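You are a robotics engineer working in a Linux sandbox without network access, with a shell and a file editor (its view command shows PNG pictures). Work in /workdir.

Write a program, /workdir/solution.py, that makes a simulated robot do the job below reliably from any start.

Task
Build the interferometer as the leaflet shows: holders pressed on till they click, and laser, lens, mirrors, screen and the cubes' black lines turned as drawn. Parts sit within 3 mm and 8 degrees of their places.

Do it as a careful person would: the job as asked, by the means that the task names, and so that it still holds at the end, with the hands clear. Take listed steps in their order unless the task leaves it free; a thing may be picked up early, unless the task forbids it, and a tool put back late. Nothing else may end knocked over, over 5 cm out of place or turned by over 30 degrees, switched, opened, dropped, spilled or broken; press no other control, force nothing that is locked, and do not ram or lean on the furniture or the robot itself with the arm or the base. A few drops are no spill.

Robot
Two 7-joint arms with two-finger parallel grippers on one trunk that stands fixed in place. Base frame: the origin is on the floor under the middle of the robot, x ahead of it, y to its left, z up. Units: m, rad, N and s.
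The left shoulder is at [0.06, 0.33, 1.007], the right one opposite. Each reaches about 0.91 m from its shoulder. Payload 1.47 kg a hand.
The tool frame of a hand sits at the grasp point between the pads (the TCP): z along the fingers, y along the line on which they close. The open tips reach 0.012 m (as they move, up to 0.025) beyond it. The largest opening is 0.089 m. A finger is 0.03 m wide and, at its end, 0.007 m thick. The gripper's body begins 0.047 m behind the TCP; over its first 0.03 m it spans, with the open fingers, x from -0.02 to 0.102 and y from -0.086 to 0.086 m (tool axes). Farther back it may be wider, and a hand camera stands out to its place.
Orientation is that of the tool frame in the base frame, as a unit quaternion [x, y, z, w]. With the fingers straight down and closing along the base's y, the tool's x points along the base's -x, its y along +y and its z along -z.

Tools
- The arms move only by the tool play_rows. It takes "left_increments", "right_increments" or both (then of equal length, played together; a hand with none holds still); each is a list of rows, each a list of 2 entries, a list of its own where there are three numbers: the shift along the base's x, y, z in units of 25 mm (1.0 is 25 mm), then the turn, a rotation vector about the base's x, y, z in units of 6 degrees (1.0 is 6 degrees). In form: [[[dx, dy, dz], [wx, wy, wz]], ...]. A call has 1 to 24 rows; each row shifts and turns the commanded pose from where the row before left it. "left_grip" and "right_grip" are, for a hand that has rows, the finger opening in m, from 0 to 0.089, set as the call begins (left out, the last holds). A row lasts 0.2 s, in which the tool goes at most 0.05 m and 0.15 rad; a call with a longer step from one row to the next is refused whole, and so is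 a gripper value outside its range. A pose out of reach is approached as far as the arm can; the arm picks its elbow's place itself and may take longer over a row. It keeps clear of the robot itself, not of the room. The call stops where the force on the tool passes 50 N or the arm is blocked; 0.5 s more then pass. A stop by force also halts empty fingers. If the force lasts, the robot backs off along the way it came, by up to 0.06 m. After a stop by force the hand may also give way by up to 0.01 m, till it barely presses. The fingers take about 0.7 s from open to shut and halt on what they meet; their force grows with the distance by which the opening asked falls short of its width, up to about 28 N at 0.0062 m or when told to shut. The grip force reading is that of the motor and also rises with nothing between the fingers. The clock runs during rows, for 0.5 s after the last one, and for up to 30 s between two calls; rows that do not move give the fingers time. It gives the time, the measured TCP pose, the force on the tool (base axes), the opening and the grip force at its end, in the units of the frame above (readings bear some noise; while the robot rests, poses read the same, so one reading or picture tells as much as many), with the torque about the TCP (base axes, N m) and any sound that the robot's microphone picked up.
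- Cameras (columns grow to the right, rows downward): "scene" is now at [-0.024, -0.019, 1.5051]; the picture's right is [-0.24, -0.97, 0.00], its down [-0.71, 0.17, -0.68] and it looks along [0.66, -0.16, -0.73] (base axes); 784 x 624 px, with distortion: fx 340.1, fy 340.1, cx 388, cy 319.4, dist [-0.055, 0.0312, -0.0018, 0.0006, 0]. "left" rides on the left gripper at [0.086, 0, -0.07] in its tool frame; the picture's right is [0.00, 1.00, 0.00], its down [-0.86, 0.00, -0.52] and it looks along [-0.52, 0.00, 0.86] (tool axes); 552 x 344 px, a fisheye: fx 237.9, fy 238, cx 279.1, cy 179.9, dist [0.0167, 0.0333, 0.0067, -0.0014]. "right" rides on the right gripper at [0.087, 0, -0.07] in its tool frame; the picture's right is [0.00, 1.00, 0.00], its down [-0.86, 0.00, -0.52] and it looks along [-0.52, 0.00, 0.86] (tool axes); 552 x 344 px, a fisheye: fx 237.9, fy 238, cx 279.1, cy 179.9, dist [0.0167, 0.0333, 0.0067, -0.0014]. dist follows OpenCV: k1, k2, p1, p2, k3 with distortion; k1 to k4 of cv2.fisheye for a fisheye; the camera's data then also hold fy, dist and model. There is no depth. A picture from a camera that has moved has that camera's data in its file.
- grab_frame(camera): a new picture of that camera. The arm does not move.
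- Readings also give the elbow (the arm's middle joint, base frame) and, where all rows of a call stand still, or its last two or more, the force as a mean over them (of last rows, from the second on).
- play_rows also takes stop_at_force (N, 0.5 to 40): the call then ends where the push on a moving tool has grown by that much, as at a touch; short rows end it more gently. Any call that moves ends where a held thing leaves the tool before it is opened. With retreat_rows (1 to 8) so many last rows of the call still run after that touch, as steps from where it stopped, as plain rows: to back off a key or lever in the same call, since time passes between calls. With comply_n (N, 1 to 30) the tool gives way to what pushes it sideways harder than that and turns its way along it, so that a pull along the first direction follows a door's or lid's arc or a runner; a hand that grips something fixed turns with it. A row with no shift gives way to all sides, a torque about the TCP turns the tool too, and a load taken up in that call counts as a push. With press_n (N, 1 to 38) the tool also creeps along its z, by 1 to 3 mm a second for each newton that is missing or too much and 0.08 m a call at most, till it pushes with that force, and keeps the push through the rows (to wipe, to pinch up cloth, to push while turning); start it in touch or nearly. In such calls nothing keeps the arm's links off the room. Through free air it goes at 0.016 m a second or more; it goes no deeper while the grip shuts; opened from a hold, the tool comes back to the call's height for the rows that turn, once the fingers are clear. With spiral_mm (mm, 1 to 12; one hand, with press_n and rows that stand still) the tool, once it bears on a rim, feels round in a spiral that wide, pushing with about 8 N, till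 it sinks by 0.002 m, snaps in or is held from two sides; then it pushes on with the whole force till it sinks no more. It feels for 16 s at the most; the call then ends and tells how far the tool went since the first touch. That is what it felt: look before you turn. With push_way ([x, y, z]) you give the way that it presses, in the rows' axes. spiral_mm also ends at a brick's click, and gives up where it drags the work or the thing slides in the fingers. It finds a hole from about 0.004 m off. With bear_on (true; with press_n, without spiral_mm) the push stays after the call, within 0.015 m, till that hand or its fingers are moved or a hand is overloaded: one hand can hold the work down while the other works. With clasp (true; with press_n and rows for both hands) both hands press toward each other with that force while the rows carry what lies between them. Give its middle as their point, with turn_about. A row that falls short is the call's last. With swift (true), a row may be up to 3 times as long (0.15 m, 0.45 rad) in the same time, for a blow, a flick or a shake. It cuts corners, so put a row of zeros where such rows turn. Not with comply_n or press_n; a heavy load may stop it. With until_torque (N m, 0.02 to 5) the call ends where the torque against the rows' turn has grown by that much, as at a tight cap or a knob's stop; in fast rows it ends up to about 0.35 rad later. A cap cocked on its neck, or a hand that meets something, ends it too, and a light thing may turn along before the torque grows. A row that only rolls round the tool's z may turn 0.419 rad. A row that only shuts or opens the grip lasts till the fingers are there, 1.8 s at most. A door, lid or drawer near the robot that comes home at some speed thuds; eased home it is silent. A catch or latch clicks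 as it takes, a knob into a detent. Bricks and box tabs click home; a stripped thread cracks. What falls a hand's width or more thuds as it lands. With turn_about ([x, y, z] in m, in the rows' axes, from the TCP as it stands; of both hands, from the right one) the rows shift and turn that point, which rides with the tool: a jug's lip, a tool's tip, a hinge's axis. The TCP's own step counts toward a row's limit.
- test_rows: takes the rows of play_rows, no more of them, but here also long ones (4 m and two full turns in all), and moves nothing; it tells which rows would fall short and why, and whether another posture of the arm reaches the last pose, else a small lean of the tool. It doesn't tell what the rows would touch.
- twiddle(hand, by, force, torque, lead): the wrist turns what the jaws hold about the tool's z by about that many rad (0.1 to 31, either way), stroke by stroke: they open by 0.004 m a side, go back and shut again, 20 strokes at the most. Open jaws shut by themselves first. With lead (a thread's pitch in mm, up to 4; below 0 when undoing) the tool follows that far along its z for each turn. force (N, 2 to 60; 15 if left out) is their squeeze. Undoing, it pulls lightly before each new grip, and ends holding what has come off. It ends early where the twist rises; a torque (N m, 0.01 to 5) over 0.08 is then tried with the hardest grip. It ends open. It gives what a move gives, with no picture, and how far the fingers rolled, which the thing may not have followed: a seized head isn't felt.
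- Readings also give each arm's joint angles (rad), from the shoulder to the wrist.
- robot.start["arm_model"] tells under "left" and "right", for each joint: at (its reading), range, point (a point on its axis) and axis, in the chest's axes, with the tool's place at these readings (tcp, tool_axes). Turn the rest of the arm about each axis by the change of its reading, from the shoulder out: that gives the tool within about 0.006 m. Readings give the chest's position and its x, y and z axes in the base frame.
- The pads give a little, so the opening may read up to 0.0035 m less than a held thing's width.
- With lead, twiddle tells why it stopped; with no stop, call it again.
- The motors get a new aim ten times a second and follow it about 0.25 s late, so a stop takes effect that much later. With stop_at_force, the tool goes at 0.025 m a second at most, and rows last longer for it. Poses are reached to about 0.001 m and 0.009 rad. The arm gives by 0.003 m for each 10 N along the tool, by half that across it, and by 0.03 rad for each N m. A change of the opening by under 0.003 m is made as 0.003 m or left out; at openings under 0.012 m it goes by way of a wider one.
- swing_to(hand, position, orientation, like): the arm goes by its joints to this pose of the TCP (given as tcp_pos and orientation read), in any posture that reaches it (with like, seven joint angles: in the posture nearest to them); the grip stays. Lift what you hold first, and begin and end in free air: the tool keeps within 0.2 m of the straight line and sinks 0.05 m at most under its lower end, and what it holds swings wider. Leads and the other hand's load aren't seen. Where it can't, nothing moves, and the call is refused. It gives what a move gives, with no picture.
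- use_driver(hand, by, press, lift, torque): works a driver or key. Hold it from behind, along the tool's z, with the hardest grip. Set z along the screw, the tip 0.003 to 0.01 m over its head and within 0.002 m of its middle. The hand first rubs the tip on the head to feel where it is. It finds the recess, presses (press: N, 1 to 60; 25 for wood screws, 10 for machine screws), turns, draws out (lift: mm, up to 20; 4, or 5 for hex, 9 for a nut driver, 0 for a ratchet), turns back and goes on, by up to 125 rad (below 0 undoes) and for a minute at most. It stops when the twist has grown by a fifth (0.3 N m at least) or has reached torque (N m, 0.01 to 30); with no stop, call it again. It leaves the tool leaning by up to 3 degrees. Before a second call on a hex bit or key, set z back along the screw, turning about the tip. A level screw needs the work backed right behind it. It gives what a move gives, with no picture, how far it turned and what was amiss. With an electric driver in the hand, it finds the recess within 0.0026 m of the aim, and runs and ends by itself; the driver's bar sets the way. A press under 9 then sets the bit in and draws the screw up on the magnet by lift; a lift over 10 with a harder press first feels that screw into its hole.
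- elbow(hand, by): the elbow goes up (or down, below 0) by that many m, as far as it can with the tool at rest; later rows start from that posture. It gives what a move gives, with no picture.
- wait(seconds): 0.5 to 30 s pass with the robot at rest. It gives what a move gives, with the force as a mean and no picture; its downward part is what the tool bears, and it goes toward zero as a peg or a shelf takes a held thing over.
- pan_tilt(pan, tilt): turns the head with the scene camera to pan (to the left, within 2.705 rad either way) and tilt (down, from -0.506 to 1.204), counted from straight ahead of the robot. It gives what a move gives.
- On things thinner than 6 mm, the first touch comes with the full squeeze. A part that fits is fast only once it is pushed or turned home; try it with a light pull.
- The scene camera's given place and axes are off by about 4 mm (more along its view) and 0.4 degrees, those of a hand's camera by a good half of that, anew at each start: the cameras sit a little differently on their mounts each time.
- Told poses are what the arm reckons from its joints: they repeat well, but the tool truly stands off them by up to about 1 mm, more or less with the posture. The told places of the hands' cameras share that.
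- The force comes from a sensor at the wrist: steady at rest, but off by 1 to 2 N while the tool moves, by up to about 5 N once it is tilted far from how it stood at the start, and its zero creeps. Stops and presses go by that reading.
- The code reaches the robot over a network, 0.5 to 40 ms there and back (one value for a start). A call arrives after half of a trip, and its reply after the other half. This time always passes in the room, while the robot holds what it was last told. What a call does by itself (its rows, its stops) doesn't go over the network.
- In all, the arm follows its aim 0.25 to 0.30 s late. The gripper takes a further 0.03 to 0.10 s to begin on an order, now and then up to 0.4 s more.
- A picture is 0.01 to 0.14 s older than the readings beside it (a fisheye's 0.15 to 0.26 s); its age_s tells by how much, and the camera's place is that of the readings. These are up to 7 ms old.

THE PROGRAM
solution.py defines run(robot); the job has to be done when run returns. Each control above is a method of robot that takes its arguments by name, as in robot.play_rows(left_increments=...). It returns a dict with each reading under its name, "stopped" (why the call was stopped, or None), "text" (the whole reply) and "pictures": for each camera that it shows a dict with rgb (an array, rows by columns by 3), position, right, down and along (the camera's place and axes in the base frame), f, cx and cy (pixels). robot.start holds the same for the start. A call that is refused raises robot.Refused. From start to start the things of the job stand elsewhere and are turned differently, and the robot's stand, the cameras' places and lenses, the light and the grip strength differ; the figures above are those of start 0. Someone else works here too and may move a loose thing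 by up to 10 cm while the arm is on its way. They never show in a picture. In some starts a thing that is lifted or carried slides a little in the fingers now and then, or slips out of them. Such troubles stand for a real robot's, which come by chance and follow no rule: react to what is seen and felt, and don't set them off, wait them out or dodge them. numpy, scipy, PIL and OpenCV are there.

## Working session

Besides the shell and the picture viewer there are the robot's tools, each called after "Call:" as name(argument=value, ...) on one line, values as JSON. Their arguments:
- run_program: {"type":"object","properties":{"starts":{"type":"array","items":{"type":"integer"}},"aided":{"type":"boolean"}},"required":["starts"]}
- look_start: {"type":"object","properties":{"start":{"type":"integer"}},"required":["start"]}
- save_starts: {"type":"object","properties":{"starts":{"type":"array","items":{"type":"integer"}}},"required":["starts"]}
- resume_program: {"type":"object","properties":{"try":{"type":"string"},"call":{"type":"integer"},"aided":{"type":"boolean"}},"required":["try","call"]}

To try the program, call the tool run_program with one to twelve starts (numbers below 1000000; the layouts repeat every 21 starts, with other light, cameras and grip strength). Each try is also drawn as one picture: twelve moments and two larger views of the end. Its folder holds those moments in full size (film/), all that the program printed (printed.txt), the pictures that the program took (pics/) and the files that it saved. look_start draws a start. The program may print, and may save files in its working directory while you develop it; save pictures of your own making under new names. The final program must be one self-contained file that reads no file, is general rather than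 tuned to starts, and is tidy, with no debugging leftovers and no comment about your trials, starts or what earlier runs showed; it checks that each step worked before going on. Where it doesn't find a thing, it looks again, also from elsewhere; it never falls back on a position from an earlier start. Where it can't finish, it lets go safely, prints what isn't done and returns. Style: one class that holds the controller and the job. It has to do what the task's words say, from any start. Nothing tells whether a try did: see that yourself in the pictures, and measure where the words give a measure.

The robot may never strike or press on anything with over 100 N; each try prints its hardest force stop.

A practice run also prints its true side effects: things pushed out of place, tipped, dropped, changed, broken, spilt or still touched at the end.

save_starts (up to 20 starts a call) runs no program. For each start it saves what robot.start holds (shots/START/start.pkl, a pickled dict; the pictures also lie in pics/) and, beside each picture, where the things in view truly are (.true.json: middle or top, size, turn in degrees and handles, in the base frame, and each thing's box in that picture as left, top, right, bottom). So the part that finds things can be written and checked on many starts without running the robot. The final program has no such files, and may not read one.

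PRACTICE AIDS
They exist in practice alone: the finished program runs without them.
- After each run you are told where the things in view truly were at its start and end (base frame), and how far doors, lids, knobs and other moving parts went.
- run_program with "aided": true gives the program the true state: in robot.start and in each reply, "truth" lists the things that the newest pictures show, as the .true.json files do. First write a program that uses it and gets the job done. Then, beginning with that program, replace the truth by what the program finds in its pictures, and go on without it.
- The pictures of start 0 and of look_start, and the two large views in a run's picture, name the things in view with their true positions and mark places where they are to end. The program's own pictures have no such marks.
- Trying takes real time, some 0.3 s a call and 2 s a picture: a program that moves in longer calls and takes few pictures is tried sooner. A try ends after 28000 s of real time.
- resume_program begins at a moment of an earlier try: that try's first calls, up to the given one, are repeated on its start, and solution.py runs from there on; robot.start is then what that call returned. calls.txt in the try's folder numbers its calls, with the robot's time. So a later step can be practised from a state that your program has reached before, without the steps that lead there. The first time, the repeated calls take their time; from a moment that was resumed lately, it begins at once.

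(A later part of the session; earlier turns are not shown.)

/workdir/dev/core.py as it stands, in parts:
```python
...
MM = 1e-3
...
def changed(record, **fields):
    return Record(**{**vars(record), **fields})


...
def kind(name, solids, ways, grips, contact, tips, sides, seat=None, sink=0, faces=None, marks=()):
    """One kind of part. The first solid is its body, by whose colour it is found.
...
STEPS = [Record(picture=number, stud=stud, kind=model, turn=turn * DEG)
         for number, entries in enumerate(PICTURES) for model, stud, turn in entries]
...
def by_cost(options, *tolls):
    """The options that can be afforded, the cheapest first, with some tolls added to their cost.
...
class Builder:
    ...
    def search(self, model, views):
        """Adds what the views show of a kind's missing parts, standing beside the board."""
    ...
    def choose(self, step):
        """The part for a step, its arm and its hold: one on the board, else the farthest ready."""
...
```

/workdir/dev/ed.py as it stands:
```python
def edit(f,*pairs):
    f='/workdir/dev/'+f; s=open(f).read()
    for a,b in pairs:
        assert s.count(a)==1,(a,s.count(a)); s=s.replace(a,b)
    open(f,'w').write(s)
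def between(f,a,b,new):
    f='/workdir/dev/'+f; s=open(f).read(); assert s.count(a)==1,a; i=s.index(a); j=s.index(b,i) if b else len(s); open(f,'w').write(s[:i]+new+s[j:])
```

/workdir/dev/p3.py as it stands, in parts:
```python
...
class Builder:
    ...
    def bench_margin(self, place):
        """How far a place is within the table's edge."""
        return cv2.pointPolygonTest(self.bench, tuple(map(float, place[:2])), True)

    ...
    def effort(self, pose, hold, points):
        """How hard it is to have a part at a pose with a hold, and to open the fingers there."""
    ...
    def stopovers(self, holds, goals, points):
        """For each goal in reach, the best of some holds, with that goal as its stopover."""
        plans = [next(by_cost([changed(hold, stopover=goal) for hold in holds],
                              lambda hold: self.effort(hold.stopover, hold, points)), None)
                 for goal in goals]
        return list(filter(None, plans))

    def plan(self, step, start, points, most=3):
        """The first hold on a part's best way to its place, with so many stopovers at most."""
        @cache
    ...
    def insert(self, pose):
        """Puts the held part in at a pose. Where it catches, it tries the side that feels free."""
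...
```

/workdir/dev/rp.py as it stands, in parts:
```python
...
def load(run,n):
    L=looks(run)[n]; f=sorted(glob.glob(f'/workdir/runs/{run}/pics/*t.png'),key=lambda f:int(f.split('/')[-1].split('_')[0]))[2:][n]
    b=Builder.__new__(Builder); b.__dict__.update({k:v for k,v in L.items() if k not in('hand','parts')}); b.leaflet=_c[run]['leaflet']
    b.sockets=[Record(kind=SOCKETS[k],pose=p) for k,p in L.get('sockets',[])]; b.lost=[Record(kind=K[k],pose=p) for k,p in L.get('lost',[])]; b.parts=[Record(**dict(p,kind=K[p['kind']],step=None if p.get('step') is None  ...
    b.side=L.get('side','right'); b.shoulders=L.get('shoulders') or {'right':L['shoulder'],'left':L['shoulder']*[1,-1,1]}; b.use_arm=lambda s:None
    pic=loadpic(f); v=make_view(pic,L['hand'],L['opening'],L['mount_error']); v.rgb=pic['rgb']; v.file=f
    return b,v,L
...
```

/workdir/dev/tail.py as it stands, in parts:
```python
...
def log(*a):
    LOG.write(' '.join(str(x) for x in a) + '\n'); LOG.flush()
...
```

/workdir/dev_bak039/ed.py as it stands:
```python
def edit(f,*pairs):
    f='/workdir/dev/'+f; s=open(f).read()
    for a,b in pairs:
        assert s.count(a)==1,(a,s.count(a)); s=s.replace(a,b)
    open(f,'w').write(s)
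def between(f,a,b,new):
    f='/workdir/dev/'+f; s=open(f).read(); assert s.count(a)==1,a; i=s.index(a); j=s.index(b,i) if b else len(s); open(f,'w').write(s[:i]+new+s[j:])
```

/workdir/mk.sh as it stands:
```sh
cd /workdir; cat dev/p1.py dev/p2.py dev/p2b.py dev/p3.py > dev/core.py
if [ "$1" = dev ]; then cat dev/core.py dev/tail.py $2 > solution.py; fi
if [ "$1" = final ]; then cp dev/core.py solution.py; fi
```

```bash
cd /workdir && for s in 120 123; do grep -E "^== |PRESS" runs/043_start$s/log.txt | uniq | cut -c1-150; done; for s in 126 128; do grep -E "PRESS" runs/043_start$s/log.txt | grep -B1 SNAP | grep -v SNAP | grep PRESS| cut -c1-150; done; python3 dev/t102.py 043
```

```text
== holder@screen
    PRESS pitch -0.40 roll 0.13 yaw 0.26 | aim pitch 0.00 roll -0.00 | rad 0.2 side 0.2 z 5.9 F [-0.3 -0.5 8.3] M [0.00 0.05 -0.01] 
    PRESS pitch -0.65 roll -0.02 yaw -0.23 | aim pitch 0.40 roll -0.13 | rad -0.5 side -0.1 z 4.5 F [-0.6 -0.7 13.3] M [0.00 0.00 0.01] 
    PRESS pitch -0.66 roll -0.08 yaw 0.23 | aim pitch 1.05 roll -0.11 | rad -0.4 side 0.2 z 3.4 F [1.6 -0.7 18.5] M [0.02 -0.07 0.00] 
    PRESS pitch 0.04 roll -0.07 yaw -0.23 | aim pitch 1.71 roll -0.03 | rad -0.3 side -0.1 z -2.4 F [3.4 -0.9 19.3] M [0.02 0.01 0.04] SNAP
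== holder@second cube
    PRESS pitch -0.05 roll -0.26 yaw 0.10 | aim pitch -0.00 roll -0.00 | rad -0.1 side 0.4 z 4.2 F [-1.8 0.0 8.7] M [0.06 0.05 0.01] 
    PRESS pitch -0.38 roll 0.01 yaw -0.23 | aim pitch 0.05 roll 0.26 | rad -0.5 side 0.4 z 2.7 F [-1.5 -0.1 15.5] M [0.03 0.05 0.06] 
    PRESS pitch -0.83 roll 0.26 yaw -0.10 | aim pitch 0.43 roll 0.25 | rad -0.3 side 0.2 z -1.5 F [0.5 0.9 17.7] M [-0.01 0.03 -0.16] SNAP
== holder@far mirror
    PRESS pitch 0.02 roll -0.26 yaw 0.05 | aim pitch 0.00 roll 0.00 | rad 0.4 side -0.0 z 5.1 F [-0.7 0.2 8.2] M [0.01 -0.02 0.01] 
    PRESS pitch -0.55 roll -0.10 yaw 0.05 | aim pitch -0.02 roll 0.26 | rad -0.2 side 0.0 z 3.6 F [-0.7 -0.1 15.3] M [0.02 0.04 0.00] 
    PRESS pitch -0.30 roll 0.11 yaw 0.05 | aim pitch 0.53 roll 0.36 | rad -0.4 side -0.1 z -1.0 F [2.0 0.4 16.6] M [0.05 -0.04 0.02] SNAP
== holder@near mirror
    PRESS pitch 0.20 roll -0.20 yaw 0.19 | aim pitch -0.00 roll -0.00 | rad 0.5 side -0.1 z 6.3 F [-0.2 0.4 9.0] M [0.06 0.00 0.00] 
    PRESS pitch -0.24 roll -0.36 yaw 0.08 | aim pitch -0.20 roll 0.20 | rad 0.6 side -0.3 z 3.8 F [-1.1 -0.3 16.9] M [0.03 0.08 -0.09] 
    PRESS pitch -0.54 roll 0.30 yaw -0.05 | aim pitch 0.05 roll 0.56 | rad -0.1 side -0.4 z -2.0 F [3.3 -0.2 16.6] M [-0.04 0.00 -0.07] SNAP
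== holder@first cube
    PRESS pitch -0.19 roll 0.06 yaw 0.10 | aim pitch 0.00 roll 0.00 | rad 0.0 side 0.3 z 5.9 F [-0.3 0.5 9.1] M [-0.05 0.11 0.01] 
    PRESS pitch -0.65 roll 0.01 yaw 0.10 | aim pitch 0.19 roll -0.06 | rad -0.2 side 0.1 z 4.1 F [-0.8 -0.1 15.8] M [0.01 0.09 0.00] 
    PRESS pitch 0.04 roll 0.08 yaw -0.48 | aim pitch 0.84 roll -0.07 | rad 0.1 side 0.2 z -2.1 F [3.3 0.1 15.7] M [0.05 -0.01 0.01] SNAP
== holder@lens
    PRESS pitch -0.57 roll 0.04 yaw 0.28 | aim pitch 0.00 roll -0.00 | rad 0.0 side -0.4 z 5.7 F [-0.2 0.0 7.8] M [0.00 0.04 0.00] 
    PRESS pitch -0.23 roll 0.06 yaw 0.05 | aim pitch 0.57 roll -0.04 | rad 0.0 side 0.4 z 4.2 F [0.1 0.7 14.6] M [0.03 0.04 0.05] 
    PRESS pitch -0.79 roll -0.10 yaw -0.06 | aim pitch 0.80 roll -0.10 | rad -0.3 side 0.1 z -2.3 F [2.5 1.3 15.0] M [0.01 -0.07 -0.01] SNAP
== holder@laser
    PRESS pitch 0.12 roll 0.00 yaw 0.07 | aim pitch -0.00 roll -0.00 | rad 0.2 side 0.3 z 5.9 F [0.5 0.3 7.3] M [0.08 0.01 0.00] 
    PRESS pitch -0.33 roll -0.14 yaw 0.07 | aim pitch -0.12 roll -0.00 | rad 0.0 side 0.3 z 5.3 F [-1.1 -0.8 16.1] M [0.06 0.09 0.01] 
    PRESS pitch -0.57 roll 0.07 yaw -0.04 | aim pitch 0.21 roll 0.14 | rad -0.2 side 0.4 z 1.8 F [0.2 -0.6 20.0] M [0.05 0.01 -0.01] 
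    PRESS pitch -0.57 roll 0.07 yaw -0.04 | aim pitch 0.78 roll 0.07 | rad -0.2 side 0.2 z 1.1 F [0.1 -0.1 27.9] M [-0.01 0.01 0.01] 
    PRESS pitch -0.33 roll -0.14 yaw -0.04 | aim pitch 1.36 roll -0.00 | rad -0.2 side 0.2 z -2.4 F [3.2 0.7 26.7] M [0.08 -0.03 0.00] SNAP
== inspect
== holder@screen
    PRESS pitch -0.56 roll 0.25 yaw 0.14 | aim pitch 0.00 roll -0.00 | rad 0.5 side -0.5 z 5.6 F [-0.5 -0.3 7.5] M [0.11 0.15 0.06] 
    PRESS pitch -0.67 roll 0.14 yaw -0.37 | aim pitch 0.56 roll -0.25 | rad -0.1 side -0.3 z 4.2 F [0.0 -0.3 12.3] M [0.14 0.10 0.12] 
    PRESS pitch -0.70 roll 0.07 yaw -0.02 | aim pitch 1.22 roll -0.39 | rad -0.1 side -0.2 z 3.1 F [0.0 0.2 18.3] M [0.14 0.09 0.05] 
    PRESS pitch -0.27 roll -0.20 yaw -0.18 | aim pitch 1.92 roll -0.47 | rad 0.1 side -0.4 z -0.6 F [2.4 -0.4 20.6] M [0.22 0.03 0.03] SNAP
== holder@second cube
    PRESS pitch -0.37 roll 0.15 yaw 0.09 | aim pitch -0.00 roll 0.00 | rad 0.5 side 0.3 z 6.4 F [-1.0 0.3 8.3] M [0.06 0.11 0.04] 
    PRESS pitch -0.37 roll -0.08 yaw 0.07 | aim pitch 0.37 roll -0.15 | rad 0.3 side 0.2 z 5.8 F [-1.7 0.1 15.0] M [0.10 0.08 0.01] 
    PRESS pitch -0.61 roll -0.07 yaw 0.07 | aim pitch 0.74 roll -0.08 | rad -0.2 side -0.1 z 4.5 F [-2.5 -0.4 21.7] M [0.06 0.14 0.00] 
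    PRESS pitch -0.38 roll -0.08 yaw 0.07 | aim pitch 1.35 roll -0.01 | rad -0.9 side -0.1 z 0.4 F [1.4 -0.2 22.7] M [-0.01 0.06 0.01] 
    PRESS pitch -0.37 roll -0.07 yaw -0.05 | aim pitch -0.37 roll -0.07 | rad -0.4 side -0.3 z -2.8 F [0.2 0.2 0.3] M [-0.02 0.10 -0.10] SNAP
== holder@far mirror
    PRESS pitch -0.33 roll -0.28 yaw 0.02 | aim pitch 0.00 roll 0.00 | rad 0.1 side 0.5 z 6.0 F [0.1 0.1 7.7] M [0.04 0.12 0.00] 
    PRESS pitch -0.70 roll -0.09 yaw 0.02 | aim pitch 0.33 roll 0.28 | rad 0.1 side 0.1 z 5.4 F [-0.6 -0.2 15.1] M [0.06 0.13 0.01] 
    PRESS pitch -0.48 roll 0.05 yaw 0.14 | aim pitch 1.03 roll 0.37 | rad 0.1 side -0.1 z 2.6 F [0.9 0.4 19.4] M [0.03 0.08 0.10] 
    PRESS pitch 0.10 roll -0.01 yaw -0.32 | aim pitch 1.51 roll 0.32 | rad 0.2 side 0.0 z 1.7 F [0.5 -0.6 26.1] M [0.02 0.11 0.02] 
    PRESS pitch -0.24 roll -0.04 yaw -0.09 | aim pitch 1.41 roll 0.32 | rad -0.1 side 0.3 z -1.7 F [2.2 0.2 26.4] M [-0.01 0.08 -0.04] SNAP
== holder@near mirror
    PRESS pitch 0.08 roll -0.15 yaw 0.25 | aim pitch 0.00 roll -0.00 | rad 0.2 side 0.2 z 6.3 F [-0.2 0.4 9.0] M [0.05 0.07 0.01] 
    PRESS pitch -0.61 roll -0.04 yaw 0.25 | aim pitch -0.08 roll 0.15 | rad 0.2 side 0.1 z 4.7 F [0.6 0.2 15.1] M [0.05 0.03 0.00] 
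    PRESS pitch -0.38 roll 0.31 yaw -0.10 | aim pitch 0.53 roll 0.19 | rad 0.1 side 0.1 z -0.9 F [3.2 -0.1 16.2] M [0.10 -0.02 0.01] SNAP
== holder@first cube
    PRESS pitch -0.32 roll -0.23 yaw 0.02 | aim pitch -0.00 roll -0.00 | rad 0.5 side 0.1 z 5.9 F [-0.1 0.0 8.7] M [0.04 0.09 -0.01] 
    PRESS pitch -0.31 roll -0.34 yaw 0.02 | aim pitch 0.32 roll 0.23 | rad 0.1 side 0.4 z 4.8 F [-0.3 0.4 15.3] M [0.03 0.11 -0.02] 
    PRESS pitch -0.71 roll 0.07 yaw -0.21 | aim pitch 0.63 roll 0.57 | rad -0.2 side -0.0 z 1.8 F [0.2 0.2 21.4] M [0.01 0.10 -0.08] 
    PRESS pitch -0.37 roll 0.11 yaw -0.09 | aim pitch 1.34 roll 0.50 | rad 0.1 side 0.1 z -1.9 F [1.6 0.8 24.1] M [-0.09 0.01 -0.24] SNAP
== holder@lens
    PRESS pitch -0.32 roll 0.07 yaw -0.11 | aim pitch -0.00 roll -0.00 | rad 0.7 side 0.1 z 5.7 F [0.0 -0.7 8.7] M [-0.01 0.05 -0.01] 
    PRESS pitch -0.73 roll -0.15 yaw 0.01 | aim pitch 0.32 roll -0.07 | rad 0.2 side -0.1 z 4.2 F [0.3 -1.0 15.6] M [-0.02 0.08 -0.02] 
    PRESS pitch -0.29 roll -0.04 yaw -0.11 | aim pitch 1.05 roll 0.08 | rad 0.2 side -0.2 z 0.1 F [3.0 -0.5 17.5] M [0.00 0.03 -0.03] SNAP
== holder@laser
    PRESS pitch -0.22 roll 0.12 yaw 0.23 | aim pitch -0.00 roll -0.00 | rad 0.1 side -0.0 z 5.2 F [0.9 0.8 6.8] M [0.07 0.05 -0.08] 
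    PRESS pitch -0.32 roll -0.01 yaw -0.13 | aim pitch 0.22 roll -0.12 | rad -0.2 side 0.1 z 4.2 F [-0.5 -0.1 13.7] M [0.04 0.13 0.03] 
    PRESS pitch -0.42 roll -0.13 yaw -0.02 | aim pitch 0.54 roll -0.11 | rad -0.0 side 0.3 z -0.1 F [1.9 0.6 15.9] M [0.08 0.07 -0.09] SNAP
== inspect
    PRESS pitch -0.65 roll -0.26 yaw -0.07 | aim pitch 0.66 roll 0.01 | rad -0.5 side 0.0 z 2.5 F [1.0 -0.7 18.7] M [0.09 0.02 0.04] 
    PRESS pitch -0.15 roll -0.40 yaw 0.05 | aim pitch 1.08 roll -0.01 | rad -0.6 side 0.1 z 3.4 F [-2.1 -1.6 21.6] M [0.07 0.09 0.06] 
    PRESS pitch -0.88 roll 0.09 yaw -0.07 | aim pitch 0.92 roll 0.04 | rad -0.1 side 0.1 z 1.9 F [-1.2 0.0 21.4] M [0.09 0.03 0.09] 
    PRESS pitch -0.65 roll -0.11 yaw -0.05 | aim pitch 0.96 roll -0.03 | rad -0.2 side -0.4 z 1.4 F [-1.2 -0.8 22.4] M [0.16 -0.04 -0.04] 
    PRESS pitch -0.09 roll -0.29 yaw -0.17 | aim pitch 1.00 roll -0.10 | rad 0.6 side 0.1 z 2.2 F [-2.4 -1.0 23.2] M [0.06 0.09 0.04] 
    PRESS pitch -0.31 roll -0.11 yaw 0.06 | aim pitch 0.67 roll -0.01 | rad 0.1 side 0.1 z 1.3 F [0.3 -0.2 20.2] M [0.02 0.03 0.05] 
    PRESS pitch -0.75 roll 0.03 yaw -0.18 | aim pitch 1.09 roll -0.16 | rad -0.2 side 0.1 z 1.6 F [-1.0 -0.9 27.2] M [0.03 0.07 0.00] 
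    PRESS pitch -0.75 roll -0.09 yaw 0.03 | aim pitch 1.24 roll -0.31 | rad -0.7 side 0.3 z 2.2 F [0.3 -0.5 17.5] M [-0.03 -0.04 0.02] 
    PRESS pitch -0.42 roll -0.12 yaw 0.03 | aim pitch 0.33 roll -0.14 | rad -0.2 side 0.1 z 3.2 F [1.5 -0.3 13.8] M [0.02 0.00 -0.03] 
    PRESS pitch 0.02 roll 0.17 yaw -0.08 | aim pitch 0.70 roll 0.43 | rad -0.6 side 0.1 z 0.5 F [-1.5 0.2 20.9] M [0.02 -0.01 0.03] 
    PRESS pitch -0.54 roll -0.05 yaw 0.17 | aim pitch 0.30 roll -0.17 | rad 0.3 side 0.5 z 2.3 F [1.7 0.5 14.1] M [0.00 -0.09 -0.08] 
    PRESS pitch -0.55 roll -0.16 yaw -0.14 | aim pitch 0.34 roll -0.08 | rad 0.4 side 0.1 z 4.8 F [0.4 -2.3 14.4] M [-0.01 0.00 0.00] 
    PRESS pitch -0.40 roll 0.01 yaw 0.02 | aim pitch 1.04 roll -0.01 | rad 0.3 side 0.2 z 0.4 F [0.1 0.1 21.3] M [-0.01 -0.01 -0.04] 
    PRESS pitch -0.32 roll 0.03 yaw -0.04 | aim pitch 0.09 roll -0.07 | rad -0.0 side -0.3 z 2.2 F [-1.1 -1.4 14.2] M [-0.04 -0.01 -0.01] 
120 scre f-0.8,-0.1 t+0.2,-0.4 | seco f-0.4,+0.1 t+0.1,-0.0 | far  f-0.4,-0.0 t+0.2,-0.1 | near f-0.3,+0.1 t+0.1,+0.2 | firs f-0.0,+0.2 t+0.2,-0.0 | lens f-0.6,+0.1 t+0.1,-0.3 | lase f-0.5,+0.2 t+0.3,-0.1
123 scre f-0.7,+0.0 t+0.0,-0.1 | seco f-0.5,+0.3 t+0.1,-0.2 | far  f+0.1,+0.1 t+0.2,-0.1 | near f-0.2,+0.0 t-0.1,+0.1 | firs f-0.2,+0.2 t+0.1,+0.0 | lens f-0.8,+0.1 t+0.2,-0.0 | lase f+0.1,+0.1 t+0.4,-0.1
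126 scre f-0.0,+0.2 t+0.2,-0.2 | seco f-0.6,+0.2 t+0.1,-0.1 | far  f+0.1,-0.0 t+0.2,-0.1 | near f-0.0,-0.1 t+0.1,-0.1 | firs f+0.1,-0.1 t+0.2,+0.0 | lens f-0.3,+0.3 t+0.2,-0.1 | lase f-0.0,+0.2 t+0.4,-0.0
128 scre f+0.4,+0.0 t+0.2,-0.1 | seco f-0.4,+0.4 t+0.1,+0.0 | far  f+0.4,+0.1 t+0.1,-0.0 | near f-0.2,-0.1 t-0.1,+0.2 | firs f+0.1,-0.1 t+0.2,-0.1 | lens f-0.4,+0.0 t+0.0,-0.0 | lase f+0.2,+0.1 t+0.5,+0.1
```

```bash
cd /workdir && cat > /tmp/e2.py <<'EOF'
import sys; sys.path.insert(0,'dev')
from ed import *
edit('p3.py',
('''        """For each goal in reach, the best of some holds, with that goal as its stopover."""
        plans = [next(by_cost([changed(hold, stopover=goal) for hold in holds],
                              lambda hold: self.effort(hold.stopover, hold, points)), None)
                 for goal in goals]
''','''        """For each goal in reach, the best of some holds, with that goal as its stopover."""
        def trouble(hold):
            near_edge = max(0, 0.15 - self.bench_margin(hold.stopover[:3, 3]))
            return self.effort(hold.stopover, hold, points) + 25 * near_edge

        plans = [next(by_cost([changed(hold, stopover=goal) for hold in holds], trouble), None)
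                 for goal in goals]
'''))
EOF
python3 /tmp/e2.py; grep -n "def by_cost" -A16 dev/p*.py | head -30; grep -ln "plan(" dev/t*.py; grep -ln "choose(" dev/t*.py; grep -E "STOPOVER|^!!|found" runs/042_start125/log.txt | head -20 | cut -c1-200
```

```text
dev/p2b.py:46:def by_cost(options, *tolls):
dev/p2b.py-47-    """The options that can be afforded, the cheapest first, with some tolls added to their cost.
dev/p2b.py-48-
dev/p2b.py-49-    A toll is a function of an option, and is only worked out where it matters.
dev/p2b.py-50-    """
dev/p2b.py-51-    queue = sorted((option.cost, i, 0) for i, option in enumerate(options))
dev/p2b.py-52-    while queue and queue[0][0] < np.inf:
dev/p2b.py-53-        cost, i, paid = heapq.heappop(queue)
dev/p2b.py-54-        if paid < len(tolls):
dev/p2b.py-55-            heapq.heappush(queue, (cost + tolls[paid](options[i]), i, paid + 1))
dev/p2b.py-56-        else:
dev/p2b.py-57-            yield changed(options[i], cost=cost)
dev/p2b.py-58-
dev/p2b.py-59-
dev/p2b.py-60-def holds_at(hand, width, cost):
dev/p2b.py-61-    """The holds with the hand at a pose in a part's frame: opening amply, or just enough."""
dev/p2b.py-62-    return [Record(hand=hand, width=width, opening=width + play, cost=cost + more, stopover=None)
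dev/t42.py
dev/t8.py
!! ['holder@far mirror', 'carry'] stopped in row 17 (right hand): the held thing left the tool; the commanded pose is now the measured one
    found at [718 -288 785] up [0.24 -0.13 0.96]
    plan lean 16 width 25.0 cost 9.2 STOPOVER right w25 [720 -490 739] up [0.0 0.0 1.0]
    found at [721 -490 762] up [0.01 0.01 1.00]
!! ['lens post@lens', 'carry'] stopped in row 7 (right hand): the held thing left the tool; the commanded pose is now the measured one
    found at [600 -138 752] up [0.39 0.90 0.18]
!! ['lens post@lens', 'approach'] it is not where it was
    found at [599 -139 753] up [0.39 0.90 0.18]
    plan lean 6 width 80.5 cost 29.0 STOPOVER right w81 [520 -475 746] up [0.0 1.0 0.0]
    found at [557 -527 746] up [0.01 1.00 -0.01]
    plan lean 1 width 33.5 cost 15.8 STOPOVER right w34 [635 -710 746] up [0.0 1.0 0.0]
    found at [580 -742 745] up [-0.02 1.00 0.03]
!! ['lens post@lens', 'carry'] stopped in row 20 (right hand): the held thing left the tool; the commanded pose is now the measured one
    found NOTHING
!! ['lens post@lens', 'approach'] none was found that can be taken
    found NOTHING
!! ['lens post@lens', 'approach'] none was found that can be taken
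    found NOTHING
!! ['lens post@lens', 'approach'] none was found that can be taken
    found NOTHING
```

```bash
cd /workdir && cat dev/restore.py | head -30; cat dev/rp.py | head -30; grep -nE "look |STOPOVER" runs/042_start125/log.txt | grep -B2 STOPOVER | cut -c1-120
```

```text
def restore(b):
    D = pickle.loads(STATE); L = D['look']; K = {k.name: k for k in KINDS}
    b.__dict__.update({k: v for k, v in L.items() if k in vars(b) and k != 'parts'}); b.leaflet = D['leaflet']
    b.sockets = [Record(kind=SOCKETS[k], pose=p) for k, p in L['sockets']]; b.lost = []
    b.parts = [Record(**dict(p, kind=K[p['kind']], step=None if p['step'] is None else STEPS[p['step']])) for p in L['parts']]
    b.held = next((p for p in b.parts if p.held), None)
import sys,glob,json,time,pickle; sys.path[:0]=['/workdir','/workdir/dev']
from core import *
from base import loadpic
K={k.name:k for k in KINDS}
_c={}
def looks(run):
    if run not in _c: _c[run]=pickle.load(open(f'/workdir/runs/{run}/looks.pkl','rb'))
    return _c[run]['looks']
def load(run,n):
    L=looks(run)[n]; f=sorted(glob.glob(f'/workdir/runs/{run}/pics/*t.png'),key=lambda f:int(f.split('/')[-1].split('_')[0]))[2:][n]
    b=Builder.__new__(Builder); b.__dict__.update({k:v for k,v in L.items() if k not in('hand','parts')}); b.leaflet=_c[run]['leaflet']
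    b.sockets=[Record(kind=SOCKETS[k],pose=p) for k,p in L.get('sockets',[])]; b.lost=[Record(kind=K[k],pose=p) for k,p in L.get('lost',[])]; b.parts=[Record(**dict(p,kind=K[p['kind']],step=None if p.get('step') is None else STEPS[p['step']])) for p in L['parts']]; b.held=next((p for p in b.parts if p.held),None)
    b.side=L.get('side','right'); b.shoulders=L.get('shoulders') or {'right':L['shoulder'],'left':L['shoulder']*[1,-1,1]}; b.use_arm=lambda s:None
    pic=loadpic(f); v=make_view(pic,L['hand'],L['opening'],L['mount_error']); v.rgb=pic['rgb']; v.file=f
    return b,v,L
def crop(v,centre,half=.04,n=400,draw=(),gamma=.6):
    a=centre-v.pose[:3,3]; a=unit(a); r=unit(v.pose[:3,0]-a*(a@v.pose[:3,0])); d=np.cross(a,r)
    g=np.linspace(-half,half,n); P=centre+g[None,:,None]*r+g[:,None,None]*d
    uv=project(v,P).astype(np.float32); im=cv2.remap(v.rgb,uv,None,cv2.INTER_CUBIC); im=(255*(im/255.)**gamma).astype(np.uint8)[:,:,::-1].copy()
    for (model,pose,col) in draw:
        e=model if isinstance(model,np.ndarray) else showing(model,pose,aimed(v,[],centre))[0]; Q=put(pose,e[:,:3])-v.pose[:3,3]; Q=Q*(norm(centre-v.pose[:3,3])/(Q@a))[:,None]
        for x,y in zip(Q@r,Q@d): cv2.circle(im,(int((x+half)/(2*half)*(n-1)*8),int((y+half)/(2*half)*(n-1)*8)),8,col,-1,cv2.LINE_AA,3)
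    return im
def grid(ims,cols,out='/workdir/v/a.png'):
    ims=list(ims)
    while len(ims)%cols: ims.append(ims[0]*0)
    cv2.imwrite(out,np.vstack([np.hstack(ims[i:i+cols]) for i in range(0,len(ims),cols)]))
def label(im,t): cv2.putText(im,t,(4,14),0,.45,(0,255,255),1); return im
def fmt(p): return '(%.1f %.1f %.1f | %.1f %.1f %.1f)' % (*p[:3, 3] / MM, *turn_of(p) / DEG)
121:  #72 look 17
127:  #75 look 18
130:    plan lean 16 width 25.0 cost 9.2 STOPOVER right w25 [720 -490 739] up [0.0 0.0 1.0]
--
383:  #220 look 52
386:  #222 look 53
389:    plan lean 6 width 80.5 cost 29.0 STOPOVER right w81 [520 -475 746] up [0.0 1.0 0.0]
--
416:  #240 look 58
420:  #242 look 59
422:    plan lean 1 width 33.5 cost 15.8 STOPOVER right w34 [635 -710 746] up [0.0 1.0 0.0]
```

```bash
cd /workdir && sh mk.sh && cat > dev/t103.py <<'EOF'
import sys,re; sys.path.insert(0,'/workdir/dev')
from rp import *
from multiprocessing import Pool
def cases():
    for f in sorted(glob.glob('/workdir/runs/03[7-9]_start*/log.txt')+glob.glob('/workdir/runs/04[1-3]_start*/log.txt')):
        n=None
        for l in open(f):
            m=re.match(r'  #\d+ look (\d+)',l)
            if m: n=int(m[1])
            if l.startswith('== '): st=l[3:].strip()
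            if 'STOPOVER right w' in l and 'right w0' not in l: yield f.split('/')[-2],n,st,l.strip()
def one(c):
    run,n,st,l=c
    try:
        b,v,L=load(run,n); step=next(s for s in STEPS if s.kind.name+'@'+s.stud==st); t=time.process_time()
        old=np.array(re.search(r'\[(.*?)\]',l)[1].split(),float)*MM
        part,side,h=b.choose(step)
        return f"{run} {st[:14]:14} old {l.split('cost')[1].split()[0]} m{b.bench_margin(old)/MM:.0f} -> {h.cost:.1f} m{b.bench_margin(h.stopover[:3,3])/MM if h.stopover is not None else -1:.0f} {side} {time.process_time()-t:.0f}s"
    except Exception as e: return f'{run} {st} {e!r}'
if __name__=='__main__': print('\n'.join(Pool(4).map(one,list(cases()),1)))
EOF
timeout 560 python3 dev/t103.py
```

```text
037_start105 lens post@lens old 48.8 m103 -> 49.6 m123 right 5s
037_start105 lens post@lens old 15.7 m155 -> 15.7 m155 right 2s
037_start105 lens post@lens old 16.1 m155 -> 16.3 m155 right 1s
037_start94 holder@laser   old 55.2 m117 -> 57.4 m117 right 7s
037_start94 holder@laser   old 48.3 m117 -> 49.8 m117 right 6s
037_start94 holder@laser   old 30.0 m122 -> 30.7 m121 right 5s
037_start94 holder@laser   old 15.0 m117 -> 15.9 m117 right 1s
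037_start94 holder@laser   old 15.6 m117 -> 16.5 m117 right 1s
037_start95 holder@laser   old 19.0 m73 -> 21.1 m73 right 1s
037_start96 mirror slide@n old 11.6 m123 -> 11.6 m205 right 1s
038_start106 mirror slide@n old 9.3 m49 -> 9.9 m127 right 2s
038_start108 mirror slide@n old 9.3 m129 -> 9.9 m129 right 2s
039_start93 screen clip@sc old 15.3 m86 -> 14.6 m269 right 2s
042_start125 holder@far mir old 9.2 m221 -> 9.0 m221 right 37s
042_start125 lens post@lens old 29.0 m21 -> 30.2 m119 right 6s
042_start125 lens post@lens old 15.8 m140 -> 16.5 m-1 right 2s
042_start127 screen clip@sc old 13.8 m86 -> 15.2 m248 right 2s
042_start127 kinematic moun old 27.2 m130 -> 28.7 m160 right 12s
043_start126 holder@laser   old 31.4 m115 -> 33.0 m115 right 4s
043_start126 holder@laser   old 16.2 m123 -> 16.9 m123 right 1s
043_start126 holder@laser   old 32.4 m129 -> 33.1 m129 right 4s
043_start126 holder@laser   old 17.6 m43 -> 18.3 m123 right 1s
043_start128 holder@laser   old 21.2 m120 -> 22.3 m260 right 1s
```

```bash
cd /workdir && sh mk.sh final && python3 dev/lint.py; python3 -c "import solution"; cp solution.py dev/final044.py; wc -l solution.py
```

```text
unused globals []
unknown attrs set() unused set()
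long lines []
2145 solution.py
```

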